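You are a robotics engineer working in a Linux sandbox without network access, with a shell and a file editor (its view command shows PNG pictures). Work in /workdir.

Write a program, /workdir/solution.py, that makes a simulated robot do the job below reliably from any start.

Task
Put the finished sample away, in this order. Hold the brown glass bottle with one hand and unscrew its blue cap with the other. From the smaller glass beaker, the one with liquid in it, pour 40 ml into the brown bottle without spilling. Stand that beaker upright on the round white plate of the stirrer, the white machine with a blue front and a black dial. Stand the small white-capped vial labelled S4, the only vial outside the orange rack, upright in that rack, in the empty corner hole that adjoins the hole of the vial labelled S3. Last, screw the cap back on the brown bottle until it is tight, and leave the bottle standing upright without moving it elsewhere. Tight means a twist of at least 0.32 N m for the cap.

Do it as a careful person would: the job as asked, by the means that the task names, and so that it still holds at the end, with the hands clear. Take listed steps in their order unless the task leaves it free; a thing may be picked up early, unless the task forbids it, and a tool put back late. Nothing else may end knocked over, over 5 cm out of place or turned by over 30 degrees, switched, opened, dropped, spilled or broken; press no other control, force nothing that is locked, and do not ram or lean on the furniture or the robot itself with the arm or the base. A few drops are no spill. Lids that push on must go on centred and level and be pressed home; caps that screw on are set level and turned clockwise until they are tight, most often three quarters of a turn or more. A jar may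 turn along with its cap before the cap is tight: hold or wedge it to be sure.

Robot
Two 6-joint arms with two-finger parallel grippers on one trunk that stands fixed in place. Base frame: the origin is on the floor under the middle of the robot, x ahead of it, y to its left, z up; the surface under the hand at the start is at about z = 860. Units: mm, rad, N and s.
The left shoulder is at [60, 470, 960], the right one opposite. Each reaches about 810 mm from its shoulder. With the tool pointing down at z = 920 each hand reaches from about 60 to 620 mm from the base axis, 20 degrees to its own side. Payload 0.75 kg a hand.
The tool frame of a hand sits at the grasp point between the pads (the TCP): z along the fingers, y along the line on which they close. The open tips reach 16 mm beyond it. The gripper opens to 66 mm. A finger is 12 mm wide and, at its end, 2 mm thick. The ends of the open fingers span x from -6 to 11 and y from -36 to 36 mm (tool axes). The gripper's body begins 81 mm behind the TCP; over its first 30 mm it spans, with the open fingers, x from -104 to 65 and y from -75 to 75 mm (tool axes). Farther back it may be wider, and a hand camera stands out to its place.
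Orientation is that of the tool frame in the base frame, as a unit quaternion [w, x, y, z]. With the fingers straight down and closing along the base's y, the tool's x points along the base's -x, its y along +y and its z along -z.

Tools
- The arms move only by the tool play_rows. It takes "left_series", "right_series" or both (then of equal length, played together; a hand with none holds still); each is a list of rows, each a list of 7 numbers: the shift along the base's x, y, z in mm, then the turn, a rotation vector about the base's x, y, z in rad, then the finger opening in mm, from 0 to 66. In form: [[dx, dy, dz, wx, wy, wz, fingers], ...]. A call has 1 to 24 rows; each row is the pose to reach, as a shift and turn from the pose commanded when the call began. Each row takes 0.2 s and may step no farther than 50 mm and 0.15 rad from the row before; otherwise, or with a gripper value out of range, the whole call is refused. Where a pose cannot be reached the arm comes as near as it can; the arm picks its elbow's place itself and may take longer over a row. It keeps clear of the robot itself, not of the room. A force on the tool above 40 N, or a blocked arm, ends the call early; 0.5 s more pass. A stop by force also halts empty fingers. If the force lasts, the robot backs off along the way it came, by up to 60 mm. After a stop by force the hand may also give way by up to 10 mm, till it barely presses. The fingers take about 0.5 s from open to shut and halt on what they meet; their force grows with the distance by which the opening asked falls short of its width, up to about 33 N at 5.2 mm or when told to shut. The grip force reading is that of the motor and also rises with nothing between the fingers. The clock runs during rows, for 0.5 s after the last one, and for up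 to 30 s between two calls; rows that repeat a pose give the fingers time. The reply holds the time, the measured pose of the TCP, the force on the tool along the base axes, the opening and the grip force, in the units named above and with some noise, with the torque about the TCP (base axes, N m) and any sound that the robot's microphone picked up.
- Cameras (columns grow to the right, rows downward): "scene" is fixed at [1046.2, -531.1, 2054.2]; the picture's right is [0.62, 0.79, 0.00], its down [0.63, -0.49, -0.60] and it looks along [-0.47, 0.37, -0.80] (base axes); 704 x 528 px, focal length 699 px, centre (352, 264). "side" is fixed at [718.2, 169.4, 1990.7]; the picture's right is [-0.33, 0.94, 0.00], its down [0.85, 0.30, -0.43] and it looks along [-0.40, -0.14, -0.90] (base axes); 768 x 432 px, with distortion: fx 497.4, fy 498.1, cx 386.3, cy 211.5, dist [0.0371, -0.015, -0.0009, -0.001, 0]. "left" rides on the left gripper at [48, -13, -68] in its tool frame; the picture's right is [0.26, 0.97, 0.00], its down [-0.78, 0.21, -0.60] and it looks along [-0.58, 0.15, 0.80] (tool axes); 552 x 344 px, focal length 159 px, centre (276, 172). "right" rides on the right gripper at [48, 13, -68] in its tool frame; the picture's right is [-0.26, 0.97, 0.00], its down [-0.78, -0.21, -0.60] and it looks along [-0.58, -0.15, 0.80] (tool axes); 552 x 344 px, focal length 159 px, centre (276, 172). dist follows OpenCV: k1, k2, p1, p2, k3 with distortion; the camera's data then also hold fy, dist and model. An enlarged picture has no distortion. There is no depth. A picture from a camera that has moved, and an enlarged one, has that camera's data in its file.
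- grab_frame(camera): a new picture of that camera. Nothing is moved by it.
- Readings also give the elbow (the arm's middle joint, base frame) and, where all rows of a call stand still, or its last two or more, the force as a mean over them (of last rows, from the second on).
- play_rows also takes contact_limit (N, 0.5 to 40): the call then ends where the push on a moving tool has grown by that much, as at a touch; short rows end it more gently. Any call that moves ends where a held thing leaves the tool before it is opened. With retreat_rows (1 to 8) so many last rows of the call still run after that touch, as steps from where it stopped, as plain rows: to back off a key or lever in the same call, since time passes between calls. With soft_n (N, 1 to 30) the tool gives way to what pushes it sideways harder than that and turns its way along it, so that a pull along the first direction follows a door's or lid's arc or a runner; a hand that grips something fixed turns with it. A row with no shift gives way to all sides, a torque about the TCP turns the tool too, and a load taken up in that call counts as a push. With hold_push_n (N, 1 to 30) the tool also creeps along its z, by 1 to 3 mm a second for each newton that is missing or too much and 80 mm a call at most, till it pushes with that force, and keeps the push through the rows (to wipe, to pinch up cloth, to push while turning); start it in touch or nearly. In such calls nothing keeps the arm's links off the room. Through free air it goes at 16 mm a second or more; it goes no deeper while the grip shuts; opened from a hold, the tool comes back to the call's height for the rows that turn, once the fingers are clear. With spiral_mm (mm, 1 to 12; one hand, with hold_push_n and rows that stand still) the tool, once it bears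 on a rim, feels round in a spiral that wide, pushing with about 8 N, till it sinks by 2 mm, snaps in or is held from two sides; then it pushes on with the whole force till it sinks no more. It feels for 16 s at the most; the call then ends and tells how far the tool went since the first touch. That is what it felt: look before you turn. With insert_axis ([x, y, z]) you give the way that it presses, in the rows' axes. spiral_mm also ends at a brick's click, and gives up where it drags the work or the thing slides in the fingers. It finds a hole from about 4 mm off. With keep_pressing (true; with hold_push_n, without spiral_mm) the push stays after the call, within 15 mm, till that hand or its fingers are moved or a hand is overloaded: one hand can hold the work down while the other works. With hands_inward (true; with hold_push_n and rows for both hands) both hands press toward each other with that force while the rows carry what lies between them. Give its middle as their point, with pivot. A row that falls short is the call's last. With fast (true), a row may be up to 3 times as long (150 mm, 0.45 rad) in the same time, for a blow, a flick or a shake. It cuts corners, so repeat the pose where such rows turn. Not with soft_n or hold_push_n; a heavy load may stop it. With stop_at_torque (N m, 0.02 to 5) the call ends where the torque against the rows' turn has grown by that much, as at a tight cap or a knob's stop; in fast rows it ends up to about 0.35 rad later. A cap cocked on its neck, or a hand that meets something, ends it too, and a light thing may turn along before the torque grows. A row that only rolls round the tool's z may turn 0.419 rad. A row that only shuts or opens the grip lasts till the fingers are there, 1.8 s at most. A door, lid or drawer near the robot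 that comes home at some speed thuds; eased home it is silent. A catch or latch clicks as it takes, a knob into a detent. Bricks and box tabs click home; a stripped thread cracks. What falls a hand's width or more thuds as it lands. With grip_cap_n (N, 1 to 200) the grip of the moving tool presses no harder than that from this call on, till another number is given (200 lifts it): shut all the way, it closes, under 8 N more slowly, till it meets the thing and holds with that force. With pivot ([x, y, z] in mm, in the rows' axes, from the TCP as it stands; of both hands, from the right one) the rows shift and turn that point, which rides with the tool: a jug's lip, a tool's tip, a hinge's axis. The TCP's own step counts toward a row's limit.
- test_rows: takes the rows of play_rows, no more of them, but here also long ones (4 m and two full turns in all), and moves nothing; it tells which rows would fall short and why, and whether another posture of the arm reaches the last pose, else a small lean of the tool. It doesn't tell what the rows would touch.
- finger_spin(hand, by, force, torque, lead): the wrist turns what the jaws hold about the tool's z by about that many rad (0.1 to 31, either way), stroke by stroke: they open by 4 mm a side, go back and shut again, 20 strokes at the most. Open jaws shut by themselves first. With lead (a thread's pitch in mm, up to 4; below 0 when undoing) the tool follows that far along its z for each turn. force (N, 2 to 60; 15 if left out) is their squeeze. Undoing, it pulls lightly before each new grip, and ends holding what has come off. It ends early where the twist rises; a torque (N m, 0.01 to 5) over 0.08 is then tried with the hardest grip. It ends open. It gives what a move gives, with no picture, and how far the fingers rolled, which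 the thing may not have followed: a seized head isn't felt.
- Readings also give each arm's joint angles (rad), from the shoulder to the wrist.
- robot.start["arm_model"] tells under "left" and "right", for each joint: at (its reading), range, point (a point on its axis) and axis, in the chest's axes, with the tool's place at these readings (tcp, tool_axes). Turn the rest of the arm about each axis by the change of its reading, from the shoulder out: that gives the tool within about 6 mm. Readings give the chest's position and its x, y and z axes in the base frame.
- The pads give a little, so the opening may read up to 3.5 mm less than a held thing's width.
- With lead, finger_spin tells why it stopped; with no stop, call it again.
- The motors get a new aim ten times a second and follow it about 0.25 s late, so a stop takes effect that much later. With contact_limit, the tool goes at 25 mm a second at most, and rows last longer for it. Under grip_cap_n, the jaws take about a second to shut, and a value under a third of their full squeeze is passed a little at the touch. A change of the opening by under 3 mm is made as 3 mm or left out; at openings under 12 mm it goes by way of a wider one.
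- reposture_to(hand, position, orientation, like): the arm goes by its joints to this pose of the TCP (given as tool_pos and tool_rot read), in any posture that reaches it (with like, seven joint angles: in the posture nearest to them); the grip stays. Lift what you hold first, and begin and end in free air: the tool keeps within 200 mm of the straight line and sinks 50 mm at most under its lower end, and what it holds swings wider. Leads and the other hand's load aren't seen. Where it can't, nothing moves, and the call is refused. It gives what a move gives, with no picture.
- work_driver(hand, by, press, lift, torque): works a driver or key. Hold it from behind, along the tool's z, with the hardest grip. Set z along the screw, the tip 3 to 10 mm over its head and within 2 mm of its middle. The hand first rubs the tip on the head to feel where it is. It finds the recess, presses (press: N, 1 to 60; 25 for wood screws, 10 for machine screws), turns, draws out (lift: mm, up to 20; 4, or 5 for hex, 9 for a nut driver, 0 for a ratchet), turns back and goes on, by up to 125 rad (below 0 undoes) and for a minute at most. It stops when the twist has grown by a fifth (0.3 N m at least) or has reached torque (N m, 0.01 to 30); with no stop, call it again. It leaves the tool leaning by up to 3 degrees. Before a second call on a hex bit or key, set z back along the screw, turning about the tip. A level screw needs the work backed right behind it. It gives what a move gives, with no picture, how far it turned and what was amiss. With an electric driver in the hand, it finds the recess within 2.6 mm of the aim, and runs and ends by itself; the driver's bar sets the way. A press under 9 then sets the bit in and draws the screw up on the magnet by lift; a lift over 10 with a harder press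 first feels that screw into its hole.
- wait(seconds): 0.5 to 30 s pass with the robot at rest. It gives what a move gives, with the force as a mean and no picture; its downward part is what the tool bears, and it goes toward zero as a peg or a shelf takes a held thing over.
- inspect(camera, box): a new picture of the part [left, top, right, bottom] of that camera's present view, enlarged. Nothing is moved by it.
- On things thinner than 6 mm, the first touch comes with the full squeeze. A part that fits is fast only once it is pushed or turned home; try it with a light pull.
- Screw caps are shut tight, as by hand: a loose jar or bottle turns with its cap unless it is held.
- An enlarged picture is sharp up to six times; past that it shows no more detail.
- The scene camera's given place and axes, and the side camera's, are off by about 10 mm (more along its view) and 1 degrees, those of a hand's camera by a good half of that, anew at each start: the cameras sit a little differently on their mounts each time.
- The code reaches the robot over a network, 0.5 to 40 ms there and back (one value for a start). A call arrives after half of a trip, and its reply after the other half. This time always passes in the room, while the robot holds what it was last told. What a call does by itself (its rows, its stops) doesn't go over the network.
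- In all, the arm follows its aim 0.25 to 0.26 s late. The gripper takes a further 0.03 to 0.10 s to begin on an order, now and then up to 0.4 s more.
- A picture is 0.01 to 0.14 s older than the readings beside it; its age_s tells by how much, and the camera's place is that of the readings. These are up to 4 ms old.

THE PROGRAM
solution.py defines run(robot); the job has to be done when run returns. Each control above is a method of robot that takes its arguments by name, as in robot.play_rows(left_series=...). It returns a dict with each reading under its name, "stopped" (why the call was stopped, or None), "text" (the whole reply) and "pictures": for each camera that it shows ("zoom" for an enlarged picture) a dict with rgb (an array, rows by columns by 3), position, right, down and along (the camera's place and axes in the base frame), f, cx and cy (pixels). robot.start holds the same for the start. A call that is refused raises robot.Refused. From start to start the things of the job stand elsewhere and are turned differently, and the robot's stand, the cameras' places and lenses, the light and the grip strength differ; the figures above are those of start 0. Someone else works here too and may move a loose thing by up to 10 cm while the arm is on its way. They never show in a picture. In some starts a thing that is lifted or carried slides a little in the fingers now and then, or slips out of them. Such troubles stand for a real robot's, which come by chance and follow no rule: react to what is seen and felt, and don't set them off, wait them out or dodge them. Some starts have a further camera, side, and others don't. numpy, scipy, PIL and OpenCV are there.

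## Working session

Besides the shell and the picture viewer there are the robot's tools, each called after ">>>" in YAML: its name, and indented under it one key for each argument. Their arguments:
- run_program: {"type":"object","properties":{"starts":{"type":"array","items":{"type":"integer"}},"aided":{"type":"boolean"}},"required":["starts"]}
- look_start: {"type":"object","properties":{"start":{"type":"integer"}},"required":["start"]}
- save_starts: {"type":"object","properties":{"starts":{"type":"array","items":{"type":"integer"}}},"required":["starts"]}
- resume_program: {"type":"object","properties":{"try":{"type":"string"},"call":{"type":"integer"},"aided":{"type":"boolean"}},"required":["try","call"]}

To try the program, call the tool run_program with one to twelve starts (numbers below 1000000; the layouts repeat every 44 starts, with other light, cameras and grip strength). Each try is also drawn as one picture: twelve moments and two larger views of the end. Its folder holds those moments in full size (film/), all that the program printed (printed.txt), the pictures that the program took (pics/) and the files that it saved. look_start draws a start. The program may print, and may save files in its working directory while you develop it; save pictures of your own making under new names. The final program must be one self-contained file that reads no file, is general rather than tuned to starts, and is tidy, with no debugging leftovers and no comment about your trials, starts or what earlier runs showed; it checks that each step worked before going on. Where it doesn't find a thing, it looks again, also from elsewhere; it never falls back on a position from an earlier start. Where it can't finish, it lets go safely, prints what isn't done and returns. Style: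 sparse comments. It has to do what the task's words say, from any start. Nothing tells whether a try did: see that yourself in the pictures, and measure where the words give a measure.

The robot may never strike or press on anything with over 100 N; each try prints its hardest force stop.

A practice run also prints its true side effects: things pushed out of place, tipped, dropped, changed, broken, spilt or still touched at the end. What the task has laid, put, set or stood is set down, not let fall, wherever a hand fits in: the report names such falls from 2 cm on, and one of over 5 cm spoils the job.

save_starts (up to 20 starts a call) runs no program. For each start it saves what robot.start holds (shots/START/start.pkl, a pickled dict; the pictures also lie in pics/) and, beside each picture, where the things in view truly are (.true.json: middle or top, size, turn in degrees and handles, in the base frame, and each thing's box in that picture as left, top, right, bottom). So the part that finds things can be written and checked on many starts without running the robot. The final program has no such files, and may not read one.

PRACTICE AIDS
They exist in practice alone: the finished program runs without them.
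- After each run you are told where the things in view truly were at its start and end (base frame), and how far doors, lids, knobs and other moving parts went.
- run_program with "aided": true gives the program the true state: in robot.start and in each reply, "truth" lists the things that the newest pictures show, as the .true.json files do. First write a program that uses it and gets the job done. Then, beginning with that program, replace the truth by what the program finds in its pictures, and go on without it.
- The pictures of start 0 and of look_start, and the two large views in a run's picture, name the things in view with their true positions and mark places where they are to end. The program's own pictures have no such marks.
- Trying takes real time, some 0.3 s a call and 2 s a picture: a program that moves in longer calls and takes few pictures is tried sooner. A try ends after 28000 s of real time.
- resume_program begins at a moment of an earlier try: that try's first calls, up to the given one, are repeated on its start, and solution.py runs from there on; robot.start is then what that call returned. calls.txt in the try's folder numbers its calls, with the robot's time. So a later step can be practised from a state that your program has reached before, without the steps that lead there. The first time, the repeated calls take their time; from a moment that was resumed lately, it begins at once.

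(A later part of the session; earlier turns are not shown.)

```bash
cd /workdir; cat src/d_things.py
```

```text
def least_gap(beyond):
    """Of points that lie so far beyond each face of a solid, the least signed distance from it."""
    return float((np.linalg.norm(np.maximum(beyond, 0), axis=1) + np.minimum(beyond.max(1), 0)).min())


class Thing:
    """Something that stands on the bench: its outline as (radius, height) steps, its looks and its place."""

    name, outline, circles, edges = '', [], [], []
    spread = (10, 10, 2, 1e-5, 1e-5, 1e-5)
    likely, certain = 0.45, 0.4
    sway = 1e-5

    def __init__(self, place=None):
        self.place, self.axes = place, np.eye(3)

    def middle(self):
        return self.place + self.outline[-1][1] / 2 * UP

    def size(self):
        return float(np.hypot(self.outline[0][0], self.outline[-1][1] / 2)) + 10

    def gap(self, points):
        """Distance from the nearest of these points, below zero for one inside."""
        d = points - self.place
        spots = np.c_[np.hypot(d[:, 0], d[:, 1]), d[:, 2]]
        return min(least_gap(spots - corner) for corner in self.outline)

    def search(self, plane, views, taken=()):
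        """Look for it all over a plane."""
        for place, score in plane.search(views, self.circles, 8):
            if score > self.likely and all(other.gap(place[None]) > 0 for other in taken):
                self.place = place
                return True
        return False

    def confirm(self, view, height=0.0):
        """Measure its place in a close picture, if it stands where it was thought to."""
        place, axes, share = fit([view], self.edges, at(self.place, height), self.axes, self.spread, (8, 4, 2, 1.3))
        if share[0] < self.certain or abs(place[2] - BENCH - height) > 10:
            return False
        self.place, self.axes = place, axes
        return True

    def follow(self, view, axes, foot):
        """Its axes and foot between the fingers, from a view in the tool's frame and what they last were."""
        seen, turned, share = fit([view], self.edges, foot, axes, (4, 0.7, 4, 1e-5, self.sway, 1e-5), (8, 4, 2, 1.3))
        return (turned, seen) if share[0] > 0.8 * self.certain else (axes, foot)


def cap_edge(foot, keep=None):
    return Edge([ring(23.7, foot), ring(23.7, foot + 25), ring(23.1, foot + 26)], blueness, 15, hull=True, keep=keep)


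def neck_edge(radius):
    return Edge([ring(radius, 113), ring(radius, 136)], darkness, 12, hull=True, keep=lambda p: p[:, 2] > 117)


def brought_to(height, view, middle, radius):
    """The middle of a level ring that is known to lie at this height, from where its near side was seen."""
    near = radius * level(bearing(view.p - middle))
    ray = middle + near - view.p
    return view.p + ray * (BENCH + height - view.p[2]) / ray[2] - near


class Cap(Thing):
    name, outline = 'blue cap', [(23.5, 26)]
    circles, edges = [(23, 26, blueness, 25)], [cap_edge(0)]
    sway = 0.1
    SEATED, LOOSE = 116.0, 120.0

    @staticmethod
    def from_below(view, foot):
        """Foot and tilt of a cap that is about at this foot, seen from under its rim."""
        near = level(bearing(view.p - foot))
        edges = [cap_edge(0, lambda p: p[:, 2] > 2), Edge([ring(23.5, 0, 90)], darkness, 8, keep=lambda p: p @ near > 12)]
        fits = [fit([view], edges, foot + up * UP, spread=(3, 3, 5, 0.03, 0.03, 1e-5), reaches=(6, 3, 1.5, 1.0)) for up in (-6, 0, 6)]
        foot, axes, share = max(fits, key=lambda found: found[2][0])
        if share[0] < 0.4:
            raise Failed('the cap does not show over the bottle')
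        return foot, np.arccos(min(axes[2, 2], 1))


class Bottle(Thing):
    name = 'brown bottle'
    MOUTH = 136.0
    BODY = [Edge([ring(35, 3), ring(35, 88), ring(17.5, 113)], darkness, 15, hull=True, keep=lambda p: p[:, 2] < 110)]
    NECK = [neck_edge(17.5)]
    likely = 0.8

    def __init__(self):
        super().__init__()
        self.wear_cap(True)

    def wear_cap(self, capped):
        self.capped = capped
        self.outline = [(35, 92), (28, 106), (23.5, 146) if capped else (18.5, self.MOUTH)]
        self.edges = self.BODY + ([cap_edge(Cap.SEATED)] if capped else self.NECK)
        self.circles = [(35, 88, darkness, 30), (23, 142, blueness, 25) if capped else (35, 2, darkness, 30)]

    @classmethod
    def from_below(cls, view, place):
        """The middle of the mouth, seen from close under it. So near, the neck shows its full width."""
        ahead = level(bearing(place - view.p))
        fits = [fit([view], [neck_edge(18.4)], place + s * ahead, spread=(4, 4, 3, 1e-5, 1e-5, 1e-5), reaches=(6, 3, 1.5, 1.0))
                for s in (-7, 0, 7)]
        place, _, share = max(fits, key=lambda found: found[2][0])
        if share[0] < 0.4:
            raise Failed("the bottle's neck does not show")
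        return brought_to(cls.MOUTH, view, place + cls.MOUTH * UP, 18.5)

    def confirm(self, view, height=0.0):
        """Also notes, by the colour of its top, whether it wears the cap."""
        capped, top = self.capped, view.project(self.place + ring(8, 130, 12))
        if view.inside(top).all():
            self.wear_cap(np.median(view.sample(view.signal(blueness), top[None])) > 25)
        found = super().confirm(view, height)
        if not found:
            self.wear_cap(capped)
        return found


class Beaker(Thing):
    name, outline = 'small beaker', [(28, 71)]
    RIM, BORE, HEIGHT, FLOOR = 26.2, 24.5, 70.0, 1.5
    ML_PER_MM = np.pi * BORE ** 2 / 1000
    circles = [(26, 70, darkness, 6, True)]
    edges = [Edge([ring(RIM, HEIGHT)], darkness, 6, width=1.3),
             Edge([ring(24.6, 0.3), ring(25.7, 2), ring(25.7, 66)], darkness, 4, width=0.8, hull=True, keep=lambda p: p[:, 2] < 60)]
    likely, certain = 0.38, 0.35

    def follow(self, view, axes, foot):
        """Clear glass has faint edges, so every way of sliding is tried: turn, drop, depth, side shift, side lean."""
        def seat(x):
            swing = turn(np.radians([x[4], x[0], 0]))
            up = swing @ axes[:, 2]
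            return swing @ axes, swing @ foot - np.outer(x[1], up) + np.outer(x[2], np.cross([0, 1, 0], up)) + [0, x[3], 0]

        def misfit(x):
            aligned = np.mean([edge.alignment(view, *seat(x)) for edge in self.edges], axis=0)
            return 4e-5 * x[0] ** 2 + 0.0012 * x[2] ** 2 + 0.004 * (x[3] ** 2 + x[4] ** 2) - aligned

        def refined(x):
            return minimize(lambda y: misfit(y)[0], x, method='Nelder-Mead',
                            options=dict(initial_simplex=np.vstack([x, x + np.eye(5)]), xatol=0.1, fatol=1e-3))

        drops, depths = np.mgrid[-9:42, -9:10].reshape(2, -1)
        turns = np.arange(-46, 19, 2)
        misfits = np.array([misfit([a, drops, depths, 0, 0]) for a in turns])
        i, j = np.unravel_index(misfits.argmin(), misfits.shape)
        best = refined(np.array([turns[i], drops[j], depths[j], 0, 0], float))
        unmoved = min(misfit([0, *np.mgrid[-2.5:3:0.5, -3:3.5:0.5].reshape(2, -1), y, 0]).min() for y in (-1, -0.5, 0, 0.5, 1))
        if best.fun > min(-0.25, unmoved - 0.065):
            return axes, foot
        turned, feet = seat(best.x)
        return turned, feet[0]

    def content(self, view):
        """Millilitres by the liquid's surface, or None if it does not show."""
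        levels = np.arange(3, 62, 0.25)
        uv = view.project(self.place + ring(self.BORE, 0, 90) + levels[:, None, None] * UP)
        out = (np.roll(uv, -1, 1) - np.roll(uv, 1, 1))[..., ::-1] * [1, -1]
        out *= np.sign(((uv - uv.mean(1, keepdims=True)) * out).sum((1, 2), keepdims=True))
        out *= 0.8 * view.f / view.depth(self.middle()) / np.linalg.norm(out, axis=2, keepdims=True)
        wet = cv2.GaussianBlur(view.signal(wetness), (0, 0), 1.0)
        score = np.tanh((view.sample(wet, uv - out) - view.sample(wet, uv + out)) / 15).mean(1)
        best = score.argmax()
        if score[best] < 0.3:
            return None
        weight = np.maximum(score - 0.6 * score[best], 0) * (np.abs(levels - levels[best]) < 3)
        return float(weight @ levels / weight.sum() - self.FLOOR) * self.ML_PER_MM

    def spout(self, view):
        """Bearing of the spout in a picture from above."""
        bearings, span = np.radians(np.arange(0, 360, 5.0)), np.radians(np.linspace(-12, 12, 9))
        dark = cv2.GaussianBlur(view.signal(darkness), (0, 0), 0.3 * view.f / view.depth(self.place + self.HEIGHT * UP))
        a = bearings[:, None] + span

        def shade(r):
            return view.sample(dark, view.project(self.place + np.dstack([r * np.cos(a), r * np.sin(a), 0 * a + self.HEIGHT])))

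        def line(r):
            return np.tanh((shade(r) - (shade(r - 2.2) + shade(r + 2.2)) / 2) / 25).mean(1)

        return bearings[np.argmax(line(self.RIM + 3 - 7.8 * np.abs(span)) - line(self.RIM))]

    @classmethod
    def tilt_for(cls, content):
        """The tilt at which this much stays in the beaker."""
        x = (np.arange(200) / 100 - 0.995) * cls.BORE
        tilts = np.radians(np.arange(88, 5, -0.25))[:, None]
        depth = np.maximum(cls.HEIGHT - cls.FLOOR - (cls.BORE - x) * np.tan(tilts) + 1.3 / np.cos(tilts), 0)
        return float(np.interp(content, depth @ np.sqrt(cls.BORE ** 2 - x ** 2) * cls.BORE / 50000, tilts[:, 0]))


class LargeBeaker(Thing):
    """It only has to be kept clear of."""

    name, outline = 'large beaker', [(42, 96)]
    circles = [(34.8, 94, darkness, 6, True)]
    likely = 0.42


class Vial(Thing):
    name, outline = 'vial S4', [(15, 60)]
    circles = [(14.7, 60, brightness, 8)]
    edges = [Edge([ring(14.7, 60)], brightness, 5, either=True)]
    likely, certain = 0.65, 0.6


class Plate(Thing):
    TOP = 70.0
    name, outline = "stirrer's plate", [(100, TOP)]
    circles = [(67, TOP, brightness, 6)]
    edges = [Edge([ring(67.2, TOP - 6.5), ring(67.2, TOP)], brightness, 3, hull=True, either=True)]


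class Rack(Thing):
    """Its x points to the back, away from the robot."""

    name, outline = 'orange rack', [(83, 65)]
    HOLES = [(x, y) for x in (-21, 21) for y in (-42, 0, 42)]
    TOP, FLOOR = 26.0, 4.0
    edges = [Edge([rectangle((0, 0), (94, 136), TOP, 30)], orangeness, 20)] + [
        Edge([rectangle(hole, (32, 32), 26, 6)], darkness, 6) for hole in HOLES]
    spread = (10, 10, 2, 1e-5, 1e-5, 0.1)
    likely, certain = 0.3, 0.25

    def hole(self, xy):
        return self.place + self.axes @ [*xy, self.FLOOR]

    def gap(self, points):
        vials = [Vial(self.hole(hole)).gap(points) for hole in self.HOLES]
        return min(least_gap(np.abs((points - self.place) @ self.axes) - [47, 68, self.TOP]), *vials)

    def search(self, plane, views, taken=()):
        """Look for an orange rectangle of its size."""
        votes, count = 0, 0
        for view in views:
            flat, valid = plane.lay(view, orangeness, 22)
            if valid.any():
                orange = (flat > np.median(flat[valid]) + 70) & valid
                votes += cv2.morphologyEx(orange.astype(np.uint8), cv2.MORPH_CLOSE, np.ones((31, 31))) * valid
                count += valid.astype(int)
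        share = (votes / np.maximum(count, 3)).astype(np.float32)
        s = np.arange(-66, 67) * plane.step
        found = []
        for heading in np.radians(np.arange(-88, 90, 4)):
            x, y = np.abs(np.dstack(np.meshgrid(s, s, indexing='ij')) @ rot_z(heading)[:2, :2]).transpose(2, 0, 1)
            inside = (x < 47) & (y < 68)
            around = (x < 62) & (y < 83) & ~inside
            score = cv2.filter2D(share, -1, (inside / inside.sum() - around / around.sum()).astype(np.float32))
            found.append((*plane.peaks(score, 1)[0], heading))
        place, score, heading = max(found, key=lambda entry: entry[1])
        if score > self.likely:
            self.place, self.axes = place, rot_z(heading)
        return score > self.likely


def label_scores(view, foot):
    """How well the label of a vial reads as S1, S2 and S3."""
    a, z = np.meshgrid(bearing(view.p - foot) + np.arange(-20, 20, 0.25) / 14, np.arange(49, 25, -0.25))
    flat = view.sample(view.signal(darkness), view.project(foot + np.dstack([14 * np.cos(a), 14 * np.sin(a), z])))

    def ink(image):
        return cv2.GaussianBlur(image, (0, 0), 1.5) - cv2.GaussianBlur(image, (0, 0), 6)

    scores = []
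    for digit in '123':
        best = -1
        for scale in (0.9, 1.0, 1.1):
            text = np.zeros((120, 160), np.uint8)
            cv2.putText(text, 'S', (12, 100), cv2.FONT_HERSHEY_SIMPLEX, 3.7, 255, 9)
            cv2.putText(text, digit, (86, 100), cv2.FONT_HERSHEY_SIMPLEX, 2.6, 255, 9)
            text = cv2.resize(text, None, fx=scale / 2, fy=0.5, interpolation=cv2.INTER_AREA).astype(np.float32)
            best = max(best, cv2.matchTemplate(ink(flat), ink(text), cv2.TM_CCOEFF_NORMED).max())
        scores.append(float(best))
    return scores
```

>>> run_program:
  starts: [233,238,231,234,236,200,201,202,203,204,205,206]
  aided: true

```text
start 233: the program ran to its end; ended at 914 s after 520 calls; force stops 0; side effects: none; picture: runs/061_start233/film.png
truly, at the start (base frame, mm): lab bottle middle [439.0, 2.0, 928.0], turned -6.0 degrees; small beaker middle [418.0, -193.0, 896.0], turned 119.0 degrees; stirrer plate top [700.0, -120.0, 930.0], turned -90.0 degrees; sample vial middle [400.0, 100.0, 888.0], turned -90.0 degrees; vial rack back third hole top [583.0, 134.0, 864.0], turned -87.0 degrees; measuring cylinder middle [540.0, -440.0, 985.0], turned -90.0 degrees; jar lid middle [535.0, -620.0, 929.0], turned -100.0 degrees; weighing dish middle [538.0, -535.0, 871.0], turned -90.0 degrees; fluorescence detector zero key middle [601.0, 641.0, 992.0], slid to -0.0 (shut 0.0, open 1.0); salt jar middle [535.0, -620.0, 896.0], turned -100.0 degrees; glass syringe middle [537.0, 374.0, 865.0], turned 86.0 degrees; fluorescence detector read key middle [601.0, 641.0, 961.0], slid to -0.0 (shut 0.0, open 1.0); cell lid middle [694.0, 511.0, 1059.0], turned to -0.0 degrees (shut 0.0, open 120.0); bottle cap middle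 [560.0, -735.0, 983.0], turned -80.0 degrees; syringe plunger middle [531.0, 296.0, 865.0], slid to -0.0 (shut 0.0, open 60.0); sealed reference cell middle [608.0, 389.0, 891.0], turned -94.0 degrees
truly, at the end (base frame, mm): lab bottle middle [436.0, 1.0, 928.0], turned -4.0 degrees; small beaker middle [697.0, -122.0, 966.0], turned 111.0 degrees; stirrer plate top [700.0, -120.0, 930.0], turned -90.0 degrees; sample vial middle [585.0, 132.0, 892.0], turned -75.0 degrees; vial rack back third hole top [583.0, 134.0, 864.0], turned -87.0 degrees; measuring cylinder middle [540.0, -440.0, 985.0], turned -90.0 degrees; jar lid middle [535.0, -620.0, 929.0], turned -100.0 degrees; glass syringe middle [537.0, 374.0, 865.0], turned 86.0 degrees; weighing dish middle [538.0, -535.0, 871.0], turned -90.0 degrees; syringe plunger middle [531.0, 296.0, 865.0], slid to -0.0 (shut 0.0, open 60.0); vial cap middle [537.0, 216.0, 918.0], turned -100.0 degrees; fluorescence detector zero key middle [601.0, 641.0, 992.0], slid to -0.0 (shut 0.0, open 1.0); mixer cup middle [630.0, -330.0, 951.0], slid to -0.0 (shut 0.0, open 4.0); sealed reference cell middle [608.0, 389.0, 891.0], turned -94.0 degrees; sponge middle [525.0, -250.0, 873.0]; sealed reference cell middle [606.0, 363.0, 891.0], turned -94.0 degrees
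truly, parts that move: fluorescence detector zero key slides from 0 (shut) to 1 (open) mm: -0 at the start, -0 to -0 on the way, -0 at the end; fluorescence detector read key slides from 0 (shut) to 1 (open) mm: -0 at the start, -0 to -0 on the way, -0 at the end; cell lid turns from 0 (shut) to 120 (open) degrees: -0 at the start, -0 to -0 on the way, -0 at the end; syringe plunger slides from 0 (shut) to 60 (open) mm: -0 at the start, -0 to -0 on the way, -0 at the end; mixer cup slides from 0 (shut) to 4 (open) mm: -0 at the start, -0 to -0 on the way, -0 at the end; fluorescence detector ok key slides from 0 (shut) to 1 (open) mm: -0 at the start, -0 to -0 on the way, -0 at the end; stirrer dial turns from 0 (shut) to 180 (open) degrees: 0 at the start, 0 to 0 on the way, 0 at the end; spare eject button slides from 0 (shut) to 2 (open) mm: -0 at the start, -0 to -0 on the way, -0 at the end
Poured 40.2 ml.
DONE [54.8, 16.6, 14.7] 0.87 7.6

start 238: the program ran to its end; ended at 892 s after 495 calls; force stops 0; side effects: none; picture: runs/061_start238/film.png
truly, at the start (base frame, mm): lab bottle middle [424.0, 16.0, 928.0], turned 171.0 degrees; small beaker middle [365.0, -187.0, 896.0], turned 100.0 degrees; stirrer plate top [700.0, -120.0, 930.0], turned -90.0 degrees; sample vial middle [400.0, 100.0, 888.0], turned -90.0 degrees; vial rack back third hole top [583.0, 134.0, 864.0], turned -87.0 degrees; measuring cylinder middle [540.0, -440.0, 985.0], turned -90.0 degrees; jar lid middle [535.0, -620.0, 929.0], turned -100.0 degrees; weighing dish middle [538.0, -535.0, 871.0], turned -90.0 degrees; fluorescence detector zero key middle [601.0, 641.0, 992.0], slid to -0.0 (shut 0.0, open 1.0); salt jar middle [535.0, -620.0, 896.0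], turned -100.0 degrees; glass syringe middle [537.0, 374.0, 865.0], turned 86.0 degrees; fluorescence detector read key middle [601.0, 641.0, 961.0], slid to -0.0 (shut 0.0, open 1.0); cell lid middle [694.0, 511.0, 1059.0], turned to -0.0 degrees (shut 0.0, open 120.0); bottle cap middle [560.0, -735.0, 983.0], turned -80.0 degrees; fluorescence detector ok key middle [600.0, 669.0, 953.0], slid to -0.0 (shut 0.0, open 1.0); syringe plunger middle [531.0, 296.0, 865.0], slid to -0.0 (shut 0.0, open 60.0)
truly, at the end (base frame, mm): lab bottle middle [420.0, 15.0, 928.0], turned 167.0 degrees; small beaker middle [700.0, -120.0, 966.0], turned 85.0 degrees; stirrer plate top [700.0, -120.0, 930.0], turned -90.0 degrees; sample vial middle [585.0, 134.0, 892.0], turned -75.0 degrees; vial rack back third hole top [583.0, 134.0, 864.0], turned -87.0 degrees; measuring cylinder middle [540.0, -440.0, 985.0], turned -90.0 degrees; jar lid middle [535.0, -620.0, 929.0], turned -100.0 degrees; glass syringe middle [537.0, 374.0, 865.0], turned 86.0 degrees; weighing dish middle [538.0, -535.0, 871.0], turned -90.0 degrees; syringe plunger middle [531.0, 296.0, 865.0], slid to -0.0 (shut 0.0, open 60.0); vial cap middle [537.0, 216.0, 918.0], turned -100.0 degrees; fluorescence detector zero key middle [601.0, 641.0, 992.0], slid to -0.0 (shut 0.0, open 1.0); mixer cup middle [630.0, -330.0, 951.0], slid to -0.0 (shut 0.0, open 4.0); sealed reference cell middle [608.0, 389.0, 891.0], turned -94.0 degrees; salt jar middle [535.0, -620.0, 896.0], turned -100.0 degrees; sealed reference cell middle [606.0, 363.0, 891.0], turned -94.0 degrees
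truly, parts that move: fluorescence detector zero key slides from 0 (shut) to 1 (open) mm: -0 at the start, -0 to -0 on the way, -0 at the end; fluorescence detector read key slides from 0 (shut) to 1 (open) mm: -0 at the start, -0 to -0 on the way, -0 at the end; cell lid turns from 0 (shut) to 120 (open) degrees: -0 at the start, -0 to -0 on the way, -0 at the end; fluorescence detector ok key slides from 0 (shut) to 1 (open) mm: -0 at the start, -0 to -0 on the way, -0 at the end; syringe plunger slides from 0 (shut) to 60 (open) mm: -0 at the start, -0 to -0 on the way, -0 at the end; mixer cup slides from 0 (shut) to 4 (open) mm: -0 at the start, -0 to -0 on the way, -0 at the end; stirrer dial turns from 0 (shut) to 180 (open) degrees: 0 at the start, 0 to 0 on the way, 0 at the end; spare eject button slides from 0 (shut) to 2 (open) mm: -0 at the start, -0 to -0 on the way, -0 at the end
Poured 41.7 ml.
DONE [58.0, 16.3] 0.94 7.9

start 231: the program ran to its end; ended at 977 s after 542 calls; force stops 0; side effects: none; picture: runs/061_start231/film.png
truly, at the start (base frame, mm): lab bottle middle [425.0, -2.0, 928.0], turned -142.0 degrees; small beaker middle [435.0, -213.0, 896.0], turned -28.0 degrees; stirrer plate top [700.0, -120.0, 930.0], turned -90.0 degrees; sample vial middle [400.0, 100.0, 888.0], turned -90.0 degrees; vial rack back third hole top [583.0, 134.0, 864.0], turned -87.0 degrees; measuring cylinder middle [540.0, -440.0, 985.0], turned -90.0 degrees; jar lid middle [535.0, -620.0, 929.0], turned -100.0 degrees; weighing dish middle [538.0, -535.0, 871.0], turned -90.0 degrees; fluorescence detector zero key middle [601.0, 641.0, 992.0], slid to -0.0 (shut 0.0, open 1.0); salt jar middle [535.0, -620.0, 896.0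], turned -100.0 degrees; fluorescence detector ex key middle [600.0, 660.0, 999.0], slid to -0.0 (shut 0.0, open 1.0); glass syringe middle [537.0, 374.0, 865.0], turned 86.0 degrees; fluorescence detector em key middle [600.0, 660.0, 984.0], slid to -0.0 (shut 0.0, open 1.0); fluorescence detector digit three key middle [600.0, 677.0, 999.0], slid to -0.0 (shut 0.0, open 1.0); fluorescence detector read key middle [601.0, 641.0, 961.0], slid to -0.0 (shut 0.0, open 1.0); fluorescence detector ce key middle [600.0, 660.0, 968.0], slid to -0.0 (shut 0.0, open 1.0)
truly, at the end (base frame, mm): lab bottle middle [423.0, -4.0, 928.0], turned -145.0 degrees; small beaker middle [697.0, -118.0, 966.0], turned -34.0 degrees; stirrer plate top [700.0, -120.0, 930.0], turned -90.0 degrees; sample vial middle [585.0, 133.0, 892.0], turned -75.0 degrees; vial rack back third hole top [583.0, 134.0, 864.0], turned -87.0 degrees; measuring cylinder middle [540.0, -440.0, 985.0], turned -90.0 degrees; jar lid middle [535.0, -620.0, 929.0], turned -100.0 degrees; glass syringe middle [537.0, 374.0, 865.0], turned 86.0 degrees; weighing dish middle [538.0, -535.0, 871.0], turned -90.0 degrees; syringe plunger middle [531.0, 296.0, 865.0], slid to -0.0 (shut 0.0, open 60.0); vial cap middle [537.0, 216.0, 918.0], turned -100.0 degrees; mixer cup middle [630.0, -330.0, 951.0], slid to -0.0 (shut 0.0, open 4.0); fluorescence detector zero key middle [601.0, 641.0, 992.0], slid to -0.0 (shut 0.0, open 1.0); salt jar middle [535.0, -620.0, 896.0], turned -100.0 degrees; sealed reference cell middle [608.0, 389.0, 891.0], turned -94.0 degrees; sealed reference cell middle [606.0, 363.0, 891.0], turned -94.0 degrees
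truly, parts that move: fluorescence detector zero key slides from 0 (shut) to 1 (open) mm: -0 at the start, -0 to -0 on the way, -0 at the end; fluorescence detector ex key slides from 0 (shut) to 1 (open) mm: -0 at the start, -0 to -0 on the way, -0 at the end; fluorescence detector em key slides from 0 (shut) to 1 (open) mm: -0 at the start, -0 to -0 on the way, -0 at the end; fluorescence detector digit three key slides from 0 (shut) to 1 (open) mm: -0 at the start, -0 to -0 on the way, -0 at the end; fluorescence detector read key slides from 0 (shut) to 1 (open) mm: -0 at the start, -0 to -0 on the way, -0 at the end; fluorescence detector ce key slides from 0 (shut) to 1 (open) mm: -0 at the start, -0 to -0 on the way, -0 at the end; cell lid turns from 0 (shut) to 120 (open) degrees: -0 at the start, -0 to -0 on the way, -0 at the end; fluorescence detector digit six key slides from 0 (shut) to 1 (open) mm: -0 at the start, -0 to -0 on the way, -0 at the end
Poured 38.6 ml.
DONE [56.5, 18.6, 17.8] 0.91 8.4

start 234: the program ran to its end; ended at 997 s after 568 calls; force stops 0; side effects: none; picture: runs/061_start234/film.png
truly, at the start (base frame, mm): lab bottle middle [358.0, 28.0, 928.0], turned -110.0 degrees; small beaker middle [430.0, -183.0, 896.0], turned -81.0 degrees; stirrer plate top [700.0, -120.0, 930.0], turned -90.0 degrees; sample vial middle [400.0, 100.0, 888.0], turned -90.0 degrees; vial rack back third hole top [583.0, 134.0, 864.0], turned -87.0 degrees; cap middle [358.0, 28.0, 989.0], turned -110.0 degrees; measuring cylinder middle [540.0, -440.0, 985.0], turned -90.0 degrees; vial cap middle [400.0, 100.0, 914.0], turned -90.0 degrees; jar lid middle [535.0, -620.0, 929.0], turned -100.0 degrees; weighing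 dish middle [538.0, -535.0, 871.0], turned -90.0 degrees; salt jar middle [535.0, -620.0, 896.0], turned -100.0 degrees; vial cap middle [539.0, 174.0, 918.0], turned -92.0 degrees; vial cap middle [541.0, 132.0, 918.0], turned -84.0 degrees; vial cap middle [537.0, 216.0, 918.0], turned -100.0 degrees; bottle cap middle [560.0, -735.0, 983.0], turned -80.0 degrees; mixer cup middle [630.0, -330.0, 951.0], slid to -0.0 (shut 0.0, open 4.0)
truly, at the end (base frame, mm): lab bottle middle [356.0, 26.0, 928.0], turned -108.0 degrees; small beaker middle [698.0, -119.0, 966.0], turned -79.0 degrees; stirrer plate top [700.0, -120.0, 930.0], turned -90.0 degrees; sample vial middle [584.0, 132.0, 892.0], turned -48.0 degrees; vial rack back third hole top [583.0, 134.0, 864.0], turned -87.0 degrees; measuring cylinder middle [540.0, -440.0, 985.0], turned -90.0 degrees; jar lid middle [535.0, -620.0, 929.0], turned -100.0 degrees; glass syringe middle [537.0, 374.0, 865.0], turned 86.0 degrees; weighing dish middle [538.0, -535.0, 871.0], turned -90.0 degrees; syringe plunger middle [531.0, 296.0, 865.0], slid to -0.0 (shut 0.0, open 60.0); vial cap middle [537.0, 216.0, 918.0], turned -100.0 degrees; mixer cup middle [630.0, -330.0, 951.0], slid to -0.0 (shut 0.0, open 4.0); salt jar middle [535.0, -620.0, 896.0], turned -100.0 degrees; sealed reference cell middle [608.0, 389.0, 891.0], turned -94.0 degrees; sponge middle [525.0, -250.0, 873.0]; sealed reference cell middle [606.0, 363.0, 891.0], turned -94.0 degrees
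truly, parts that move: mixer cup slides from 0 (shut) to 4 (open) mm: -0 at the start, -0 to -0 on the way, -0 at the end; cell lid turns from 0 (shut) to 120 (open) degrees: -0 at the start, -0 to -0 on the way, -0 at the end; syringe plunger slides from 0 (shut) to 60 (open) mm: -0 at the start, -0 to -0 on the way, -0 at the end; stirrer dial turns from 0 (shut) to 180 (open) degrees: 0 at the start, 0 to 0 on the way, 0 at the end; spare eject button slides from 0 (shut) to 2 (open) mm: -0 at the start, -0 to -0 on the way, -0 at the end; fluorescence detector zero key slides from 0 (shut) to 1 (open) mm: -0 at the start, -0 to -0 on the way, -0 at the end; spare computer power button slides from 0 (shut) to 2 (open) mm: -0 at the start, -0 to -0 on the way, -0 at the end; top lab drawer unit drawer slides from 0 (shut) to 455 (open) mm: 0 at the start, 0 to 0 on the way, 0 at the end
Poured 41.0 ml.
FAIL stand 309 Failed('the small beaker has slid in the fingers')
DONE [55.8, 19.3, 14.8] 0.88 7.6

start 236: the program ran to its end; ended at 903 s after 492 calls; force stops 0; side effects: none; picture: runs/061_start236/film.png
truly, at the start (base frame, mm): lab bottle middle [376.0, -5.0, 928.0], turned -79.0 degrees; small beaker middle [378.0, -202.0, 896.0], turned 115.0 degrees; stirrer plate top [700.0, -120.0, 930.0], turned -90.0 degrees; sample vial middle [400.0, 100.0, 888.0], turned -90.0 degrees; vial rack back third hole top [583.0, 134.0, 864.0], turned -87.0 degrees; cap middle [376.0, -5.0, 989.0], turned -79.0 degrees; fluorescence detector zero key middle [601.0, 641.0, 992.0], slid to -0.0 (shut 0.0, open 1.0); glass syringe middle [537.0, 374.0, 865.0], turned 86.0 degrees; fluorescence detector read key middle [601.0, 641.0, 961.0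], slid to -0.0 (shut 0.0, open 1.0); cell lid middle [694.0, 511.0, 1059.0], turned to -0.0 degrees (shut 0.0, open 120.0); vial cap middle [400.0, 100.0, 914.0], turned -90.0 degrees; syringe plunger middle [531.0, 296.0, 865.0], slid to -0.0 (shut 0.0, open 60.0); fluorescence detector ok key middle [600.0, 669.0, 953.0], slid to -0.0 (shut 0.0, open 1.0); sealed reference cell middle [608.0, 389.0, 891.0], turned -94.0 degrees; medium beaker middle [535.0, -110.0, 907.0], turned -70.0 degrees; sealed reference cell middle [606.0, 363.0, 891.0], turned -94.0 degrees
truly, at the end (base frame, mm): lab bottle middle [376.0, -10.0, 928.0], turned -79.0 degrees; small beaker middle [702.0, -118.0, 966.0], turned 103.0 degrees; stirrer plate top [700.0, -120.0, 930.0], turned -90.0 degrees; sample vial middle [586.0, 133.0, 892.0], turned -75.0 degrees; vial rack back third hole top [583.0, 134.0, 864.0], turned -87.0 degrees; measuring cylinder middle [540.0, -440.0, 985.0], turned -90.0 degrees; jar lid middle [535.0, -620.0, 929.0], turned -100.0 degrees; glass syringe middle [537.0, 374.0, 865.0], turned 86.0 degrees; weighing dish middle [538.0, -535.0, 871.0], turned -90.0 degrees; syringe plunger middle [531.0, 296.0, 865.0], slid to -0.0 (shut 0.0, open 60.0); mixer cup middle [630.0, -330.0, 951.0], slid to -0.0 (shut 0.0, open 4.0); vial cap middle [537.0, 216.0, 918.0], turned -100.0 degrees; fluorescence detector zero key middle [601.0, 641.0, 992.0], slid to -0.0 (shut 0.0, open 1.0); salt jar middle [535.0, -620.0, 896.0], turned -100.0 degrees; sealed reference cell middle [608.0, 389.0, 891.0], turned -94.0 degrees; sponge middle [525.0, -250.0, 873.0]
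truly, parts that move: fluorescence detector zero key slides from 0 (shut) to 1 (open) mm: -0 at the start, -0 to -0 on the way, -0 at the end; fluorescence detector read key slides from 0 (shut) to 1 (open) mm: -0 at the start, -0 to -0 on the way, -0 at the end; cell lid turns from 0 (shut) to 120 (open) degrees: -0 at the start, -0 to -0 on the way, -0 at the end; syringe plunger slides from 0 (shut) to 60 (open) mm: -0 at the start, -0 to -0 on the way, -0 at the end; fluorescence detector ok key slides from 0 (shut) to 1 (open) mm: -0 at the start, -0 to -0 on the way, -0 at the end; mixer cup slides from 0 (shut) to 4 (open) mm: -0 at the start, -0 to -0 on the way, -0 at the end; stirrer dial turns from 0 (shut) to 180 (open) degrees: 0 at the start, 0 to 0 on the way, 0 at the end; spare eject button slides from 0 (shut) to 2 (open) mm: -0 at the start, -0 to -0 on the way, -0 at the end
Poured 39.8 ml.
DONE [54.8, 15.0] 1.11 8.2

start 200: the program ran to its end; ended at 721 s after 432 calls; force stops 0; side effects: none; picture: runs/061_start200/film.png
truly, at the start (base frame, mm): lab bottle middle [365.0, -113.0, 928.0], turned -103.0 degrees; small beaker middle [418.0, -211.0, 896.0], turned -19.0 degrees; stirrer plate top [700.0, -120.0, 930.0], turned -90.0 degrees; sample vial middle [400.0, 100.0, 888.0], turned -90.0 degrees; vial rack back third hole top [583.0, 134.0, 864.0], turned -87.0 degrees; cap middle [365.0, -113.0, 989.0], turned -103.0 degrees; fluorescence detector zero key middle [601.0, 640.0, 992.0], slid to -0.0 (shut 0.0, open 1.0); medium beaker middle [535.0, -110.0, 907.0], turned -70.0 degrees; glass syringe middle [537.0, 374.0, 865.0], turned 86.0 degrees; fluorescence detector read key middle [601.0, 640.0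, 961.0], slid to -0.0 (shut 0.0, open 1.0); sponge middle [525.0, -250.0, 873.0]; cell lid middle [694.0, 511.0, 1059.0], turned to -0.0 degrees (shut 0.0, open 120.0); fluorescence detector ok key middle [600.0, 668.0, 953.0], slid to -0.0 (shut 0.0, open 1.0); sealed reference cell middle [608.0, 389.0, 891.0], turned -94.0 degrees; vial cap middle [400.0, 100.0, 914.0], turned -90.0 degrees; sealed reference cell middle [606.0, 363.0, 891.0], turned -94.0 degrees
truly, at the end (base frame, mm): lab bottle middle [362.0, -111.0, 928.0], turned -108.0 degrees; small beaker middle [698.0, -119.0, 966.0], turned -21.0 degrees; stirrer plate top [700.0, -120.0, 930.0], turned -90.0 degrees; sample vial middle [585.0, 133.0, 892.0], turned -75.0 degrees; vial rack back third hole top [584.0, 135.0, 864.0], turned -87.0 degrees; measuring cylinder middle [540.0, -440.0, 985.0], turned -90.0 degrees; cap middle [362.0, -111.0, 989.0], turned -159.0 degrees; jar lid middle [535.0, -620.0, 929.0], turned -100.0 degrees; glass syringe middle [537.0, 374.0, 865.0], turned 86.0 degrees; weighing dish middle [538.0, -535.0, 871.0], turned -90.0 degrees; vial cap middle [537.0, 216.0, 918.0], turned -100.0 degrees; fluorescence detector zero key middle [601.0, 640.0, 992.0], slid to -0.0 (shut 0.0, open 1.0); mixer cup middle [630.0, -330.0, 951.0], slid to -0.0 (shut 0.0, open 4.0); sealed reference cell middle [608.0, 389.0, 891.0], turned -94.0 degrees; salt jar middle [535.0, -620.0, 896.0], turned -100.0 degrees; sealed reference cell middle [606.0, 363.0, 891.0], turned -94.0 degrees
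truly, parts that move: fluorescence detector zero key slides from 0 (shut) to 1 (open) mm: -0 at the start, -0 to -0 on the way, -0 at the end; fluorescence detector read key slides from 0 (shut) to 1 (open) mm: -0 at the start, -0 to -0 on the way, -0 at the end; cell lid turns from 0 (shut) to 120 (open) degrees: -0 at the start, -0 to -0 on the way, -0 at the end; fluorescence detector ok key slides from 0 (shut) to 1 (open) mm: -0 at the start, -0 to -0 on the way, -0 at the end; stirrer dial turns from 0 (shut) to 180 (open) degrees: 0 at the start, 0 to 0 on the way, 0 at the end; mixer cup slides from 0 (shut) to 4 (open) mm: -0 at the start, -0 to -0 on the way, -0 at the end; spare eject button slides from 0 (shut) to 2 (open) mm: -0 at the start, -0 to -0 on the way, -0 at the end; spare computer power button slides from 0 (shut) to 2 (open) mm: -0 at the start, -0 to -0 on the way, -0 at the end
Poured 40.2 ml.
DONE [55.1, 14.9] 1.03 7.5

start 201: the program ran to its end; ended at 692 s after 409 calls; force stops 0; side effects: none; picture: runs/061_start201/film.png
truly, at the start (base frame, mm): lab bottle middle [313.0, -176.0, 928.0], turned -178.0 degrees; small beaker middle [393.0, -296.0, 896.0], turned -8.0 degrees; stirrer plate top [650.0, -220.0, 930.0], turned -90.0 degrees; sample vial middle [350.0, 0.0, 888.0], turned -90.0 degrees; vial rack back third hole top [533.0, 34.0, 864.0], turned -87.0 degrees; cap middle [313.0, -176.0, 989.0], turned -178.0 degrees; fluorescence detector zero key middle [551.0, 540.0, 992.0], slid to -0.0 (shut 0.0, open 1.0); fluorescence detector digit three key middle [550.0, 577.0, 999.0], slid to -0.0 (shut 0.0, open 1.0); fluorescence detector read key middle [551.0, 540.0, 961.0], slid to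 -0.0 (shut 0.0, open 1.0); fluorescence detector ok key middle [550.0, 568.0, 953.0], slid to -0.0 (shut 0.0, open 1.0); cell lid middle [644.0, 411.0, 1059.0], turned to -0.0 degrees (shut 0.0, open 120.0); medium beaker middle [485.0, -210.0, 907.0], turned -70.0 degrees; vial cap middle [350.0, 0.0, 914.0], turned -90.0 degrees; bottle cap middle [600.0, -95.0, 1023.0], turned -90.0 degrees; stirrer dial middle [536.0, -259.0, 894.0], turned to 0.0 degrees (shut 0.0, open 180.0); glass syringe middle [487.0, 274.0, 865.0], turned 86.0 degrees
truly, at the end (base frame, mm): lab bottle middle [312.0, -174.0, 928.0], turned -174.0 degrees; small beaker middle [650.0, -219.0, 966.0], turned -13.0 degrees; stirrer plate top [650.0, -220.0, 930.0], turned -90.0 degrees; sample vial middle [535.0, 34.0, 892.0], turned -75.0 degrees; vial rack back third hole top [533.0, 34.0, 864.0], turned -87.0 degrees; measuring cylinder middle [490.0, -540.0, 985.0], turned -90.0 degrees; cap middle [312.0, -174.0, 989.0], turned 138.0 degrees; fluorescence detector zero key middle [551.0, 540.0, 992.0], slid to -0.0 (shut 0.0, open 1.0); fluorescence detector digit three key middle [550.0, 577.0, 999.0], slid to -0.0 (shut 0.0, open 1.0); fluorescence detector read key middle [551.0, 540.0, 961.0], slid to -0.0 (shut 0.0, open 1.0); mixer cup middle [580.0, -430.0, 951.0], slid to -0.0 (shut 0.0, open 4.0); sponge middle [475.0, -350.0, 873.0]; fluorescence detector ok key middle [550.0, 568.0, 953.0], slid to -0.0 (shut 0.0, open 1.0); cell lid middle [644.0, 411.0, 1059.0], turned to -0.0 degrees (shut 0.0, open 120.0); vortex mixer middle [580.0, -430.0, 899.0], turned -95.0 degrees; medium beaker middle [485.0, -210.0, 907.0], turned -70.0 degrees
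truly, parts that move: fluorescence detector zero key slides from 0 (shut) to 1 (open) mm: -0 at the start, -0 to -0 on the way, -0 at the end; fluorescence detector digit three key slides from 0 (shut) to 1 (open) mm: -0 at the start, -0 to -0 on the way, -0 at the end; fluorescence detector read key slides from 0 (shut) to 1 (open) mm: -0 at the start, -0 to -0 on the way, -0 at the end; fluorescence detector ok key slides from 0 (shut) to 1 (open) mm: -0 at the start, -0 to -0 on the way, -0 at the end; cell lid turns from 0 (shut) to 120 (open) degrees: -0 at the start, -0 to -0 on the way, -0 at the end; stirrer dial turns from 0 (shut) to 180 (open) degrees: 0 at the start, 0 to 0 on the way, 0 at the end; mixer cup slides from 0 (shut) to 4 (open) mm: -0 at the start, -0 to -0 on the way, -0 at the end; spare eject button slides from 0 (shut) to 2 (open) mm: -0 at the start, -0 to -0 on the way, -0 at the end
Poured 40.6 ml.
DONE [54.9, 14.3] 0.93 7.5

start 202: the program ran to its end; ended at 725 s after 422 calls; force stops 0; side effects: none; picture: runs/061_start202/film.png
truly, at the start (base frame, mm): lab bottle middle [399.0, -188.0, 928.0], turned 14.0 degrees; small beaker middle [426.0, -277.0, 896.0], turned -3.0 degrees; stirrer plate top [700.0, -220.0, 930.0], turned -90.0 degrees; sample vial middle [400.0, 0.0, 888.0], turned -90.0 degrees; vial rack back third hole top [583.0, 34.0, 864.0], turned -87.0 degrees; cap middle [399.0, -188.0, 989.0], turned 14.0 degrees; fluorescence detector zero key middle [601.0, 540.0, 992.0], slid to -0.0 (shut 0.0, open 1.0); fluorescence detector read key middle [601.0, 540.0, 961.0], slid to -0.0 (shut 0.0, open 1.0); fluorescence detector ok key middle [600.0, 568.0, 953.0], slid to -0.0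 (shut 0.0, open 1.0); medium beaker middle [535.0, -210.0, 907.0], turned -70.0 degrees; sponge middle [525.0, -350.0, 873.0]; cell lid middle [694.0, 411.0, 1059.0], turned to -0.0 degrees (shut 0.0, open 120.0); vial cap middle [400.0, 0.0, 914.0], turned -90.0 degrees; stirrer dial middle [586.0, -259.0, 894.0], turned to 0.0 degrees (shut 0.0, open 180.0); measuring cylinder middle [540.0, -540.0, 985.0], turned -90.0 degrees; fluorescence detector power button middle [596.0, 613.0, 880.0], slid to -0.0 (shut 0.0, open 3.0)
truly, at the end (base frame, mm): lab bottle middle [399.0, -185.0, 928.0], turned 13.0 degrees; small beaker middle [696.0, -218.0, 966.0], turned -26.0 degrees; stirrer plate top [700.0, -220.0, 930.0], turned -90.0 degrees; sample vial middle [585.0, 33.0, 892.0], turned -76.0 degrees; vial rack back third hole top [583.0, 34.0, 864.0], turned -87.0 degrees; cap middle [399.0, -185.0, 989.0], turned -33.0 degrees; measuring cylinder middle [540.0, -540.0, 985.0], turned -90.0 degrees; fluorescence detector zero key middle [601.0, 540.0, 992.0], slid to -0.0 (shut 0.0, open 1.0); sponge middle [525.0, -350.0, 873.0]; fluorescence detector read key middle [601.0, 540.0, 961.0], slid to -0.0 (shut 0.0, open 1.0); mixer cup middle [630.0, -430.0, 951.0], slid to -0.0 (shut 0.0, open 4.0); fluorescence detector ok key middle [600.0, 568.0, 953.0], slid to -0.0 (shut 0.0, open 1.0); cell lid middle [694.0, 411.0, 1059.0], turned to -0.0 degrees (shut 0.0, open 120.0); medium beaker middle [535.0, -210.0, 907.0], turned -70.0 degrees; vortex mixer middle [630.0, -430.0, 899.0], turned -95.0 degrees; glass syringe middle [537.0, 274.0, 865.0], turned 86.0 degrees
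truly, parts that move: fluorescence detector zero key slides from 0 (shut) to 1 (open) mm: -0 at the start, -0 to -0 on the way, -0 at the end; fluorescence detector read key slides from 0 (shut) to 1 (open) mm: -0 at the start, -0 to -0 on the way, -0 at the end; fluorescence detector ok key slides from 0 (shut) to 1 (open) mm: -0 at the start, -0 to -0 on the way, -0 at the end; cell lid turns from 0 (shut) to 120 (open) degrees: -0 at the start, -0 to -0 on the way, -0 at the end; stirrer dial turns from 0 (shut) to 180 (open) degrees: 0 at the start, 0 to 0 on the way, 0 at the end; fluorescence detector power button slides from 0 (shut) to 3 (open) mm: -0 at the start, -0 to -0 on the way, -0 at the end; mixer cup slides from 0 (shut) to 4 (open) mm: -0 at the start, -0 to -0 on the way, -0 at the end; fluorescence detector ce key slides from 0 (shut) to 1 (open) mm: -0 at the start, -0 to -0 on the way, -0 at the end
Poured 40.6 ml.
DONE [56.1, 15.5] 0.94 7.6

start 203: the program ran to its end; ended at 897 s after 504 calls; force stops 0; side effects: none; picture: runs/061_start203/film.png
truly, at the start (base frame, mm): lab bottle middle [353.0, -22.0, 928.0], turned 18.0 degrees; small beaker middle [419.0, -181.0, 896.0], turned 156.0 degrees; stirrer plate top [700.0, -120.0, 930.0], turned -90.0 degrees; sample vial middle [400.0, 100.0, 888.0], turned -90.0 degrees; vial rack back third hole top [583.0, 134.0, 864.0], turned -87.0 degrees; measuring cylinder middle [540.0, -440.0, 985.0], turned -90.0 degrees; jar lid middle [535.0, -620.0, 929.0], turned -100.0 degrees; weighing dish middle [538.0, -535.0, 871.0], turned -90.0 degrees; fluorescence detector zero key middle [601.0, 641.0, 992.0], slid to -0.0 (shut 0.0, open 1.0); salt jar middle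 [535.0, -620.0, 896.0], turned -100.0 degrees; fluorescence detector ex key middle [600.0, 660.0, 999.0], slid to -0.0 (shut 0.0, open 1.0); glass syringe middle [537.0, 374.0, 865.0], turned 86.0 degrees; fluorescence detector digit three key middle [600.0, 677.0, 999.0], slid to -0.0 (shut 0.0, open 1.0); fluorescence detector read key middle [601.0, 641.0, 961.0], slid to -0.0 (shut 0.0, open 1.0); cell lid middle [694.0, 511.0, 1059.0], turned to -0.0 degrees (shut 0.0, open 120.0); bottle cap middle [560.0, -735.0, 983.0], turned -80.0 degrees
truly, at the end (base frame, mm): lab bottle middle [350.0, -20.0, 928.0], turned 13.0 degrees; small beaker middle [699.0, -121.0, 966.0], turned 144.0 degrees; stirrer plate top [700.0, -120.0, 930.0], turned -90.0 degrees; sample vial middle [583.0, 132.0, 892.0], turned -76.0 degrees; vial rack back third hole top [582.0, 134.0, 864.0], turned -87.0 degrees; measuring cylinder middle [540.0, -440.0, 985.0], turned -90.0 degrees; jar lid middle [535.0, -620.0, 929.0], turned -100.0 degrees; glass syringe middle [537.0, 374.0, 865.0], turned 86.0 degrees; weighing dish middle [538.0, -535.0, 871.0], turned -90.0 degrees; syringe plunger middle [531.0, 296.0, 865.0], slid to -0.0 (shut 0.0, open 60.0); vial cap middle [536.0, 216.0, 918.0], turned -101.0 degrees; fluorescence detector zero key middle [601.0, 641.0, 992.0], slid to -0.0 (shut 0.0, open 1.0); salt jar middle [535.0, -620.0, 896.0], turned -100.0 degrees; mixer cup middle [630.0, -330.0, 951.0], slid to -0.0 (shut 0.0, open 4.0); sealed reference cell middle [608.0, 389.0, 891.0], turned -94.0 degrees; sealed reference cell middle [606.0, 363.0, 891.0], turned -94.0 degrees
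truly, parts that move: fluorescence detector zero key slides from 0 (shut) to 1 (open) mm: -0 at the start, -0 to -0 on the way, -0 at the end; fluorescence detector ex key slides from 0 (shut) to 1 (open) mm: -0 at the start, -0 to -0 on the way, -0 at the end; fluorescence detector digit three key slides from 0 (shut) to 1 (open) mm: -0 at the start, -0 to -0 on the way, -0 at the end; fluorescence detector read key slides from 0 (shut) to 1 (open) mm: -0 at the start, -0 to -0 on the way, -0 at the end; cell lid turns from 0 (shut) to 120 (open) degrees: -0 at the start, -0 to -0 on the way, -0 at the end; fluorescence detector ok key slides from 0 (shut) to 1 (open) mm: -0 at the start, -0 to -0 on the way, -0 at the end; syringe plunger slides from 0 (shut) to 60 (open) mm: -0 at the start, -0 to -0 on the way, -0 at the end; mixer cup slides from 0 (shut) to 4 (open) mm: -0 at the start, -0 to -0 on the way, -0 at the end
Poured 40.0 ml.
DONE [55.8, 18.6, 15.8] 1.05 7.8

start 204: the program ran to its end; ended at 742 s after 431 calls; force stops 0; side effects: none; picture: runs/061_start204/film.png
truly, at the start (base frame, mm): lab bottle middle [319.0, -211.0, 928.0], turned 177.0 degrees; small beaker middle [350.0, -299.0, 896.0], turned -90.0 degrees; stirrer plate top [650.0, -220.0, 930.0], turned -90.0 degrees; sample vial middle [350.0, 0.0, 888.0], turned -90.0 degrees; vial rack back third hole top [533.0, 34.0, 864.0], turned -87.0 degrees; cap middle [319.0, -211.0, 989.0], turned 177.0 degrees; fluorescence detector zero key middle [551.0, 541.0, 992.0], slid to -0.0 (shut 0.0, open 1.0); fluorescence detector read key middle [551.0, 541.0, 961.0], slid to -0.0 (shut 0.0, open 1.0); fluorescence detector ok key middle [550.0, 569.0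, 953.0], slid to -0.0 (shut 0.0, open 1.0); cell lid middle [644.0, 411.0, 1059.0], turned to -0.0 degrees (shut 0.0, open 120.0); medium beaker middle [485.0, -210.0, 907.0], turned -70.0 degrees; vial cap middle [350.0, 0.0, 914.0], turned -90.0 degrees; bottle cap middle [600.0, -95.0, 1023.0], turned -90.0 degrees; sponge middle [475.0, -350.0, 873.0]; glass syringe middle [487.0, 274.0, 865.0], turned 86.0 degrees; stirrer dial middle [536.0, -259.0, 894.0], turned to 0.0 degrees (shut 0.0, open 180.0)
truly, at the end (base frame, mm): lab bottle middle [319.0, -208.0, 928.0], turned -179.0 degrees; small beaker middle [654.0, -214.0, 966.0], turned -109.0 degrees; stirrer plate top [650.0, -220.0, 930.0], turned -90.0 degrees; sample vial middle [535.0, 32.0, 892.0], turned -75.0 degrees; vial rack back third hole top [533.0, 34.0, 864.0], turned -87.0 degrees; cap middle [319.0, -208.0, 989.0], turned 75.0 degrees; measuring cylinder middle [490.0, -540.0, 985.0], turned -90.0 degrees; fluorescence detector zero key middle [551.0, 541.0, 992.0], slid to -0.0 (shut 0.0, open 1.0); mixer cup middle [580.0, -430.0, 951.0], slid to -0.0 (shut 0.0, open 4.0); sponge middle [475.0, -350.0, 873.0]; fluorescence detector read key middle [551.0, 541.0, 961.0], slid to -0.0 (shut 0.0, open 1.0); fluorescence detector ok key middle [550.0, 569.0, 953.0], slid to -0.0 (shut 0.0, open 1.0); cell lid middle [644.0, 411.0, 1059.0], turned to -0.0 degrees (shut 0.0, open 120.0); vortex mixer middle [580.0, -430.0, 899.0], turned -95.0 degrees; medium beaker middle [485.0, -210.0, 907.0], turned -70.0 degrees; stirrer dial middle [536.0, -259.0, 894.0], turned to 0.0 degrees (shut 0.0, open 180.0)
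truly, parts that move: fluorescence detector zero key slides from 0 (shut) to 1 (open) mm: -0 at the start, -0 to -0 on the way, -0 at the end; fluorescence detector read key slides from 0 (shut) to 1 (open) mm: -0 at the start, -0 to -0 on the way, -0 at the end; fluorescence detector ok key slides from 0 (shut) to 1 (open) mm: -0 at the start, -0 to -0 on the way, -0 at the end; cell lid turns from 0 (shut) to 120 (open) degrees: -0 at the start, -0 to -0 on the way, -0 at the end; stirrer dial turns from 0 (shut) to 180 (open) degrees: 0 at the start, 0 to 0 on the way, 0 at the end; mixer cup slides from 0 (shut) to 4 (open) mm: -0 at the start, -0 to -0 on the way, -0 at the end; spare computer power button slides from 0 (shut) to 2 (open) mm: -0 at the start, -0 to -0 on the way, -0 at the end; spare eject button slides from 0 (shut) to 2 (open) mm: -0 at the start, -0 to -0 on the way, -0 at the end
Poured 41.8 ml.
DONE [57.2, 15.3] 0.95 8.8

start 205: the program ran to its end; ended at 926 s after 543 calls; force stops 0; side effects: none; picture: runs/061_start205/film.png
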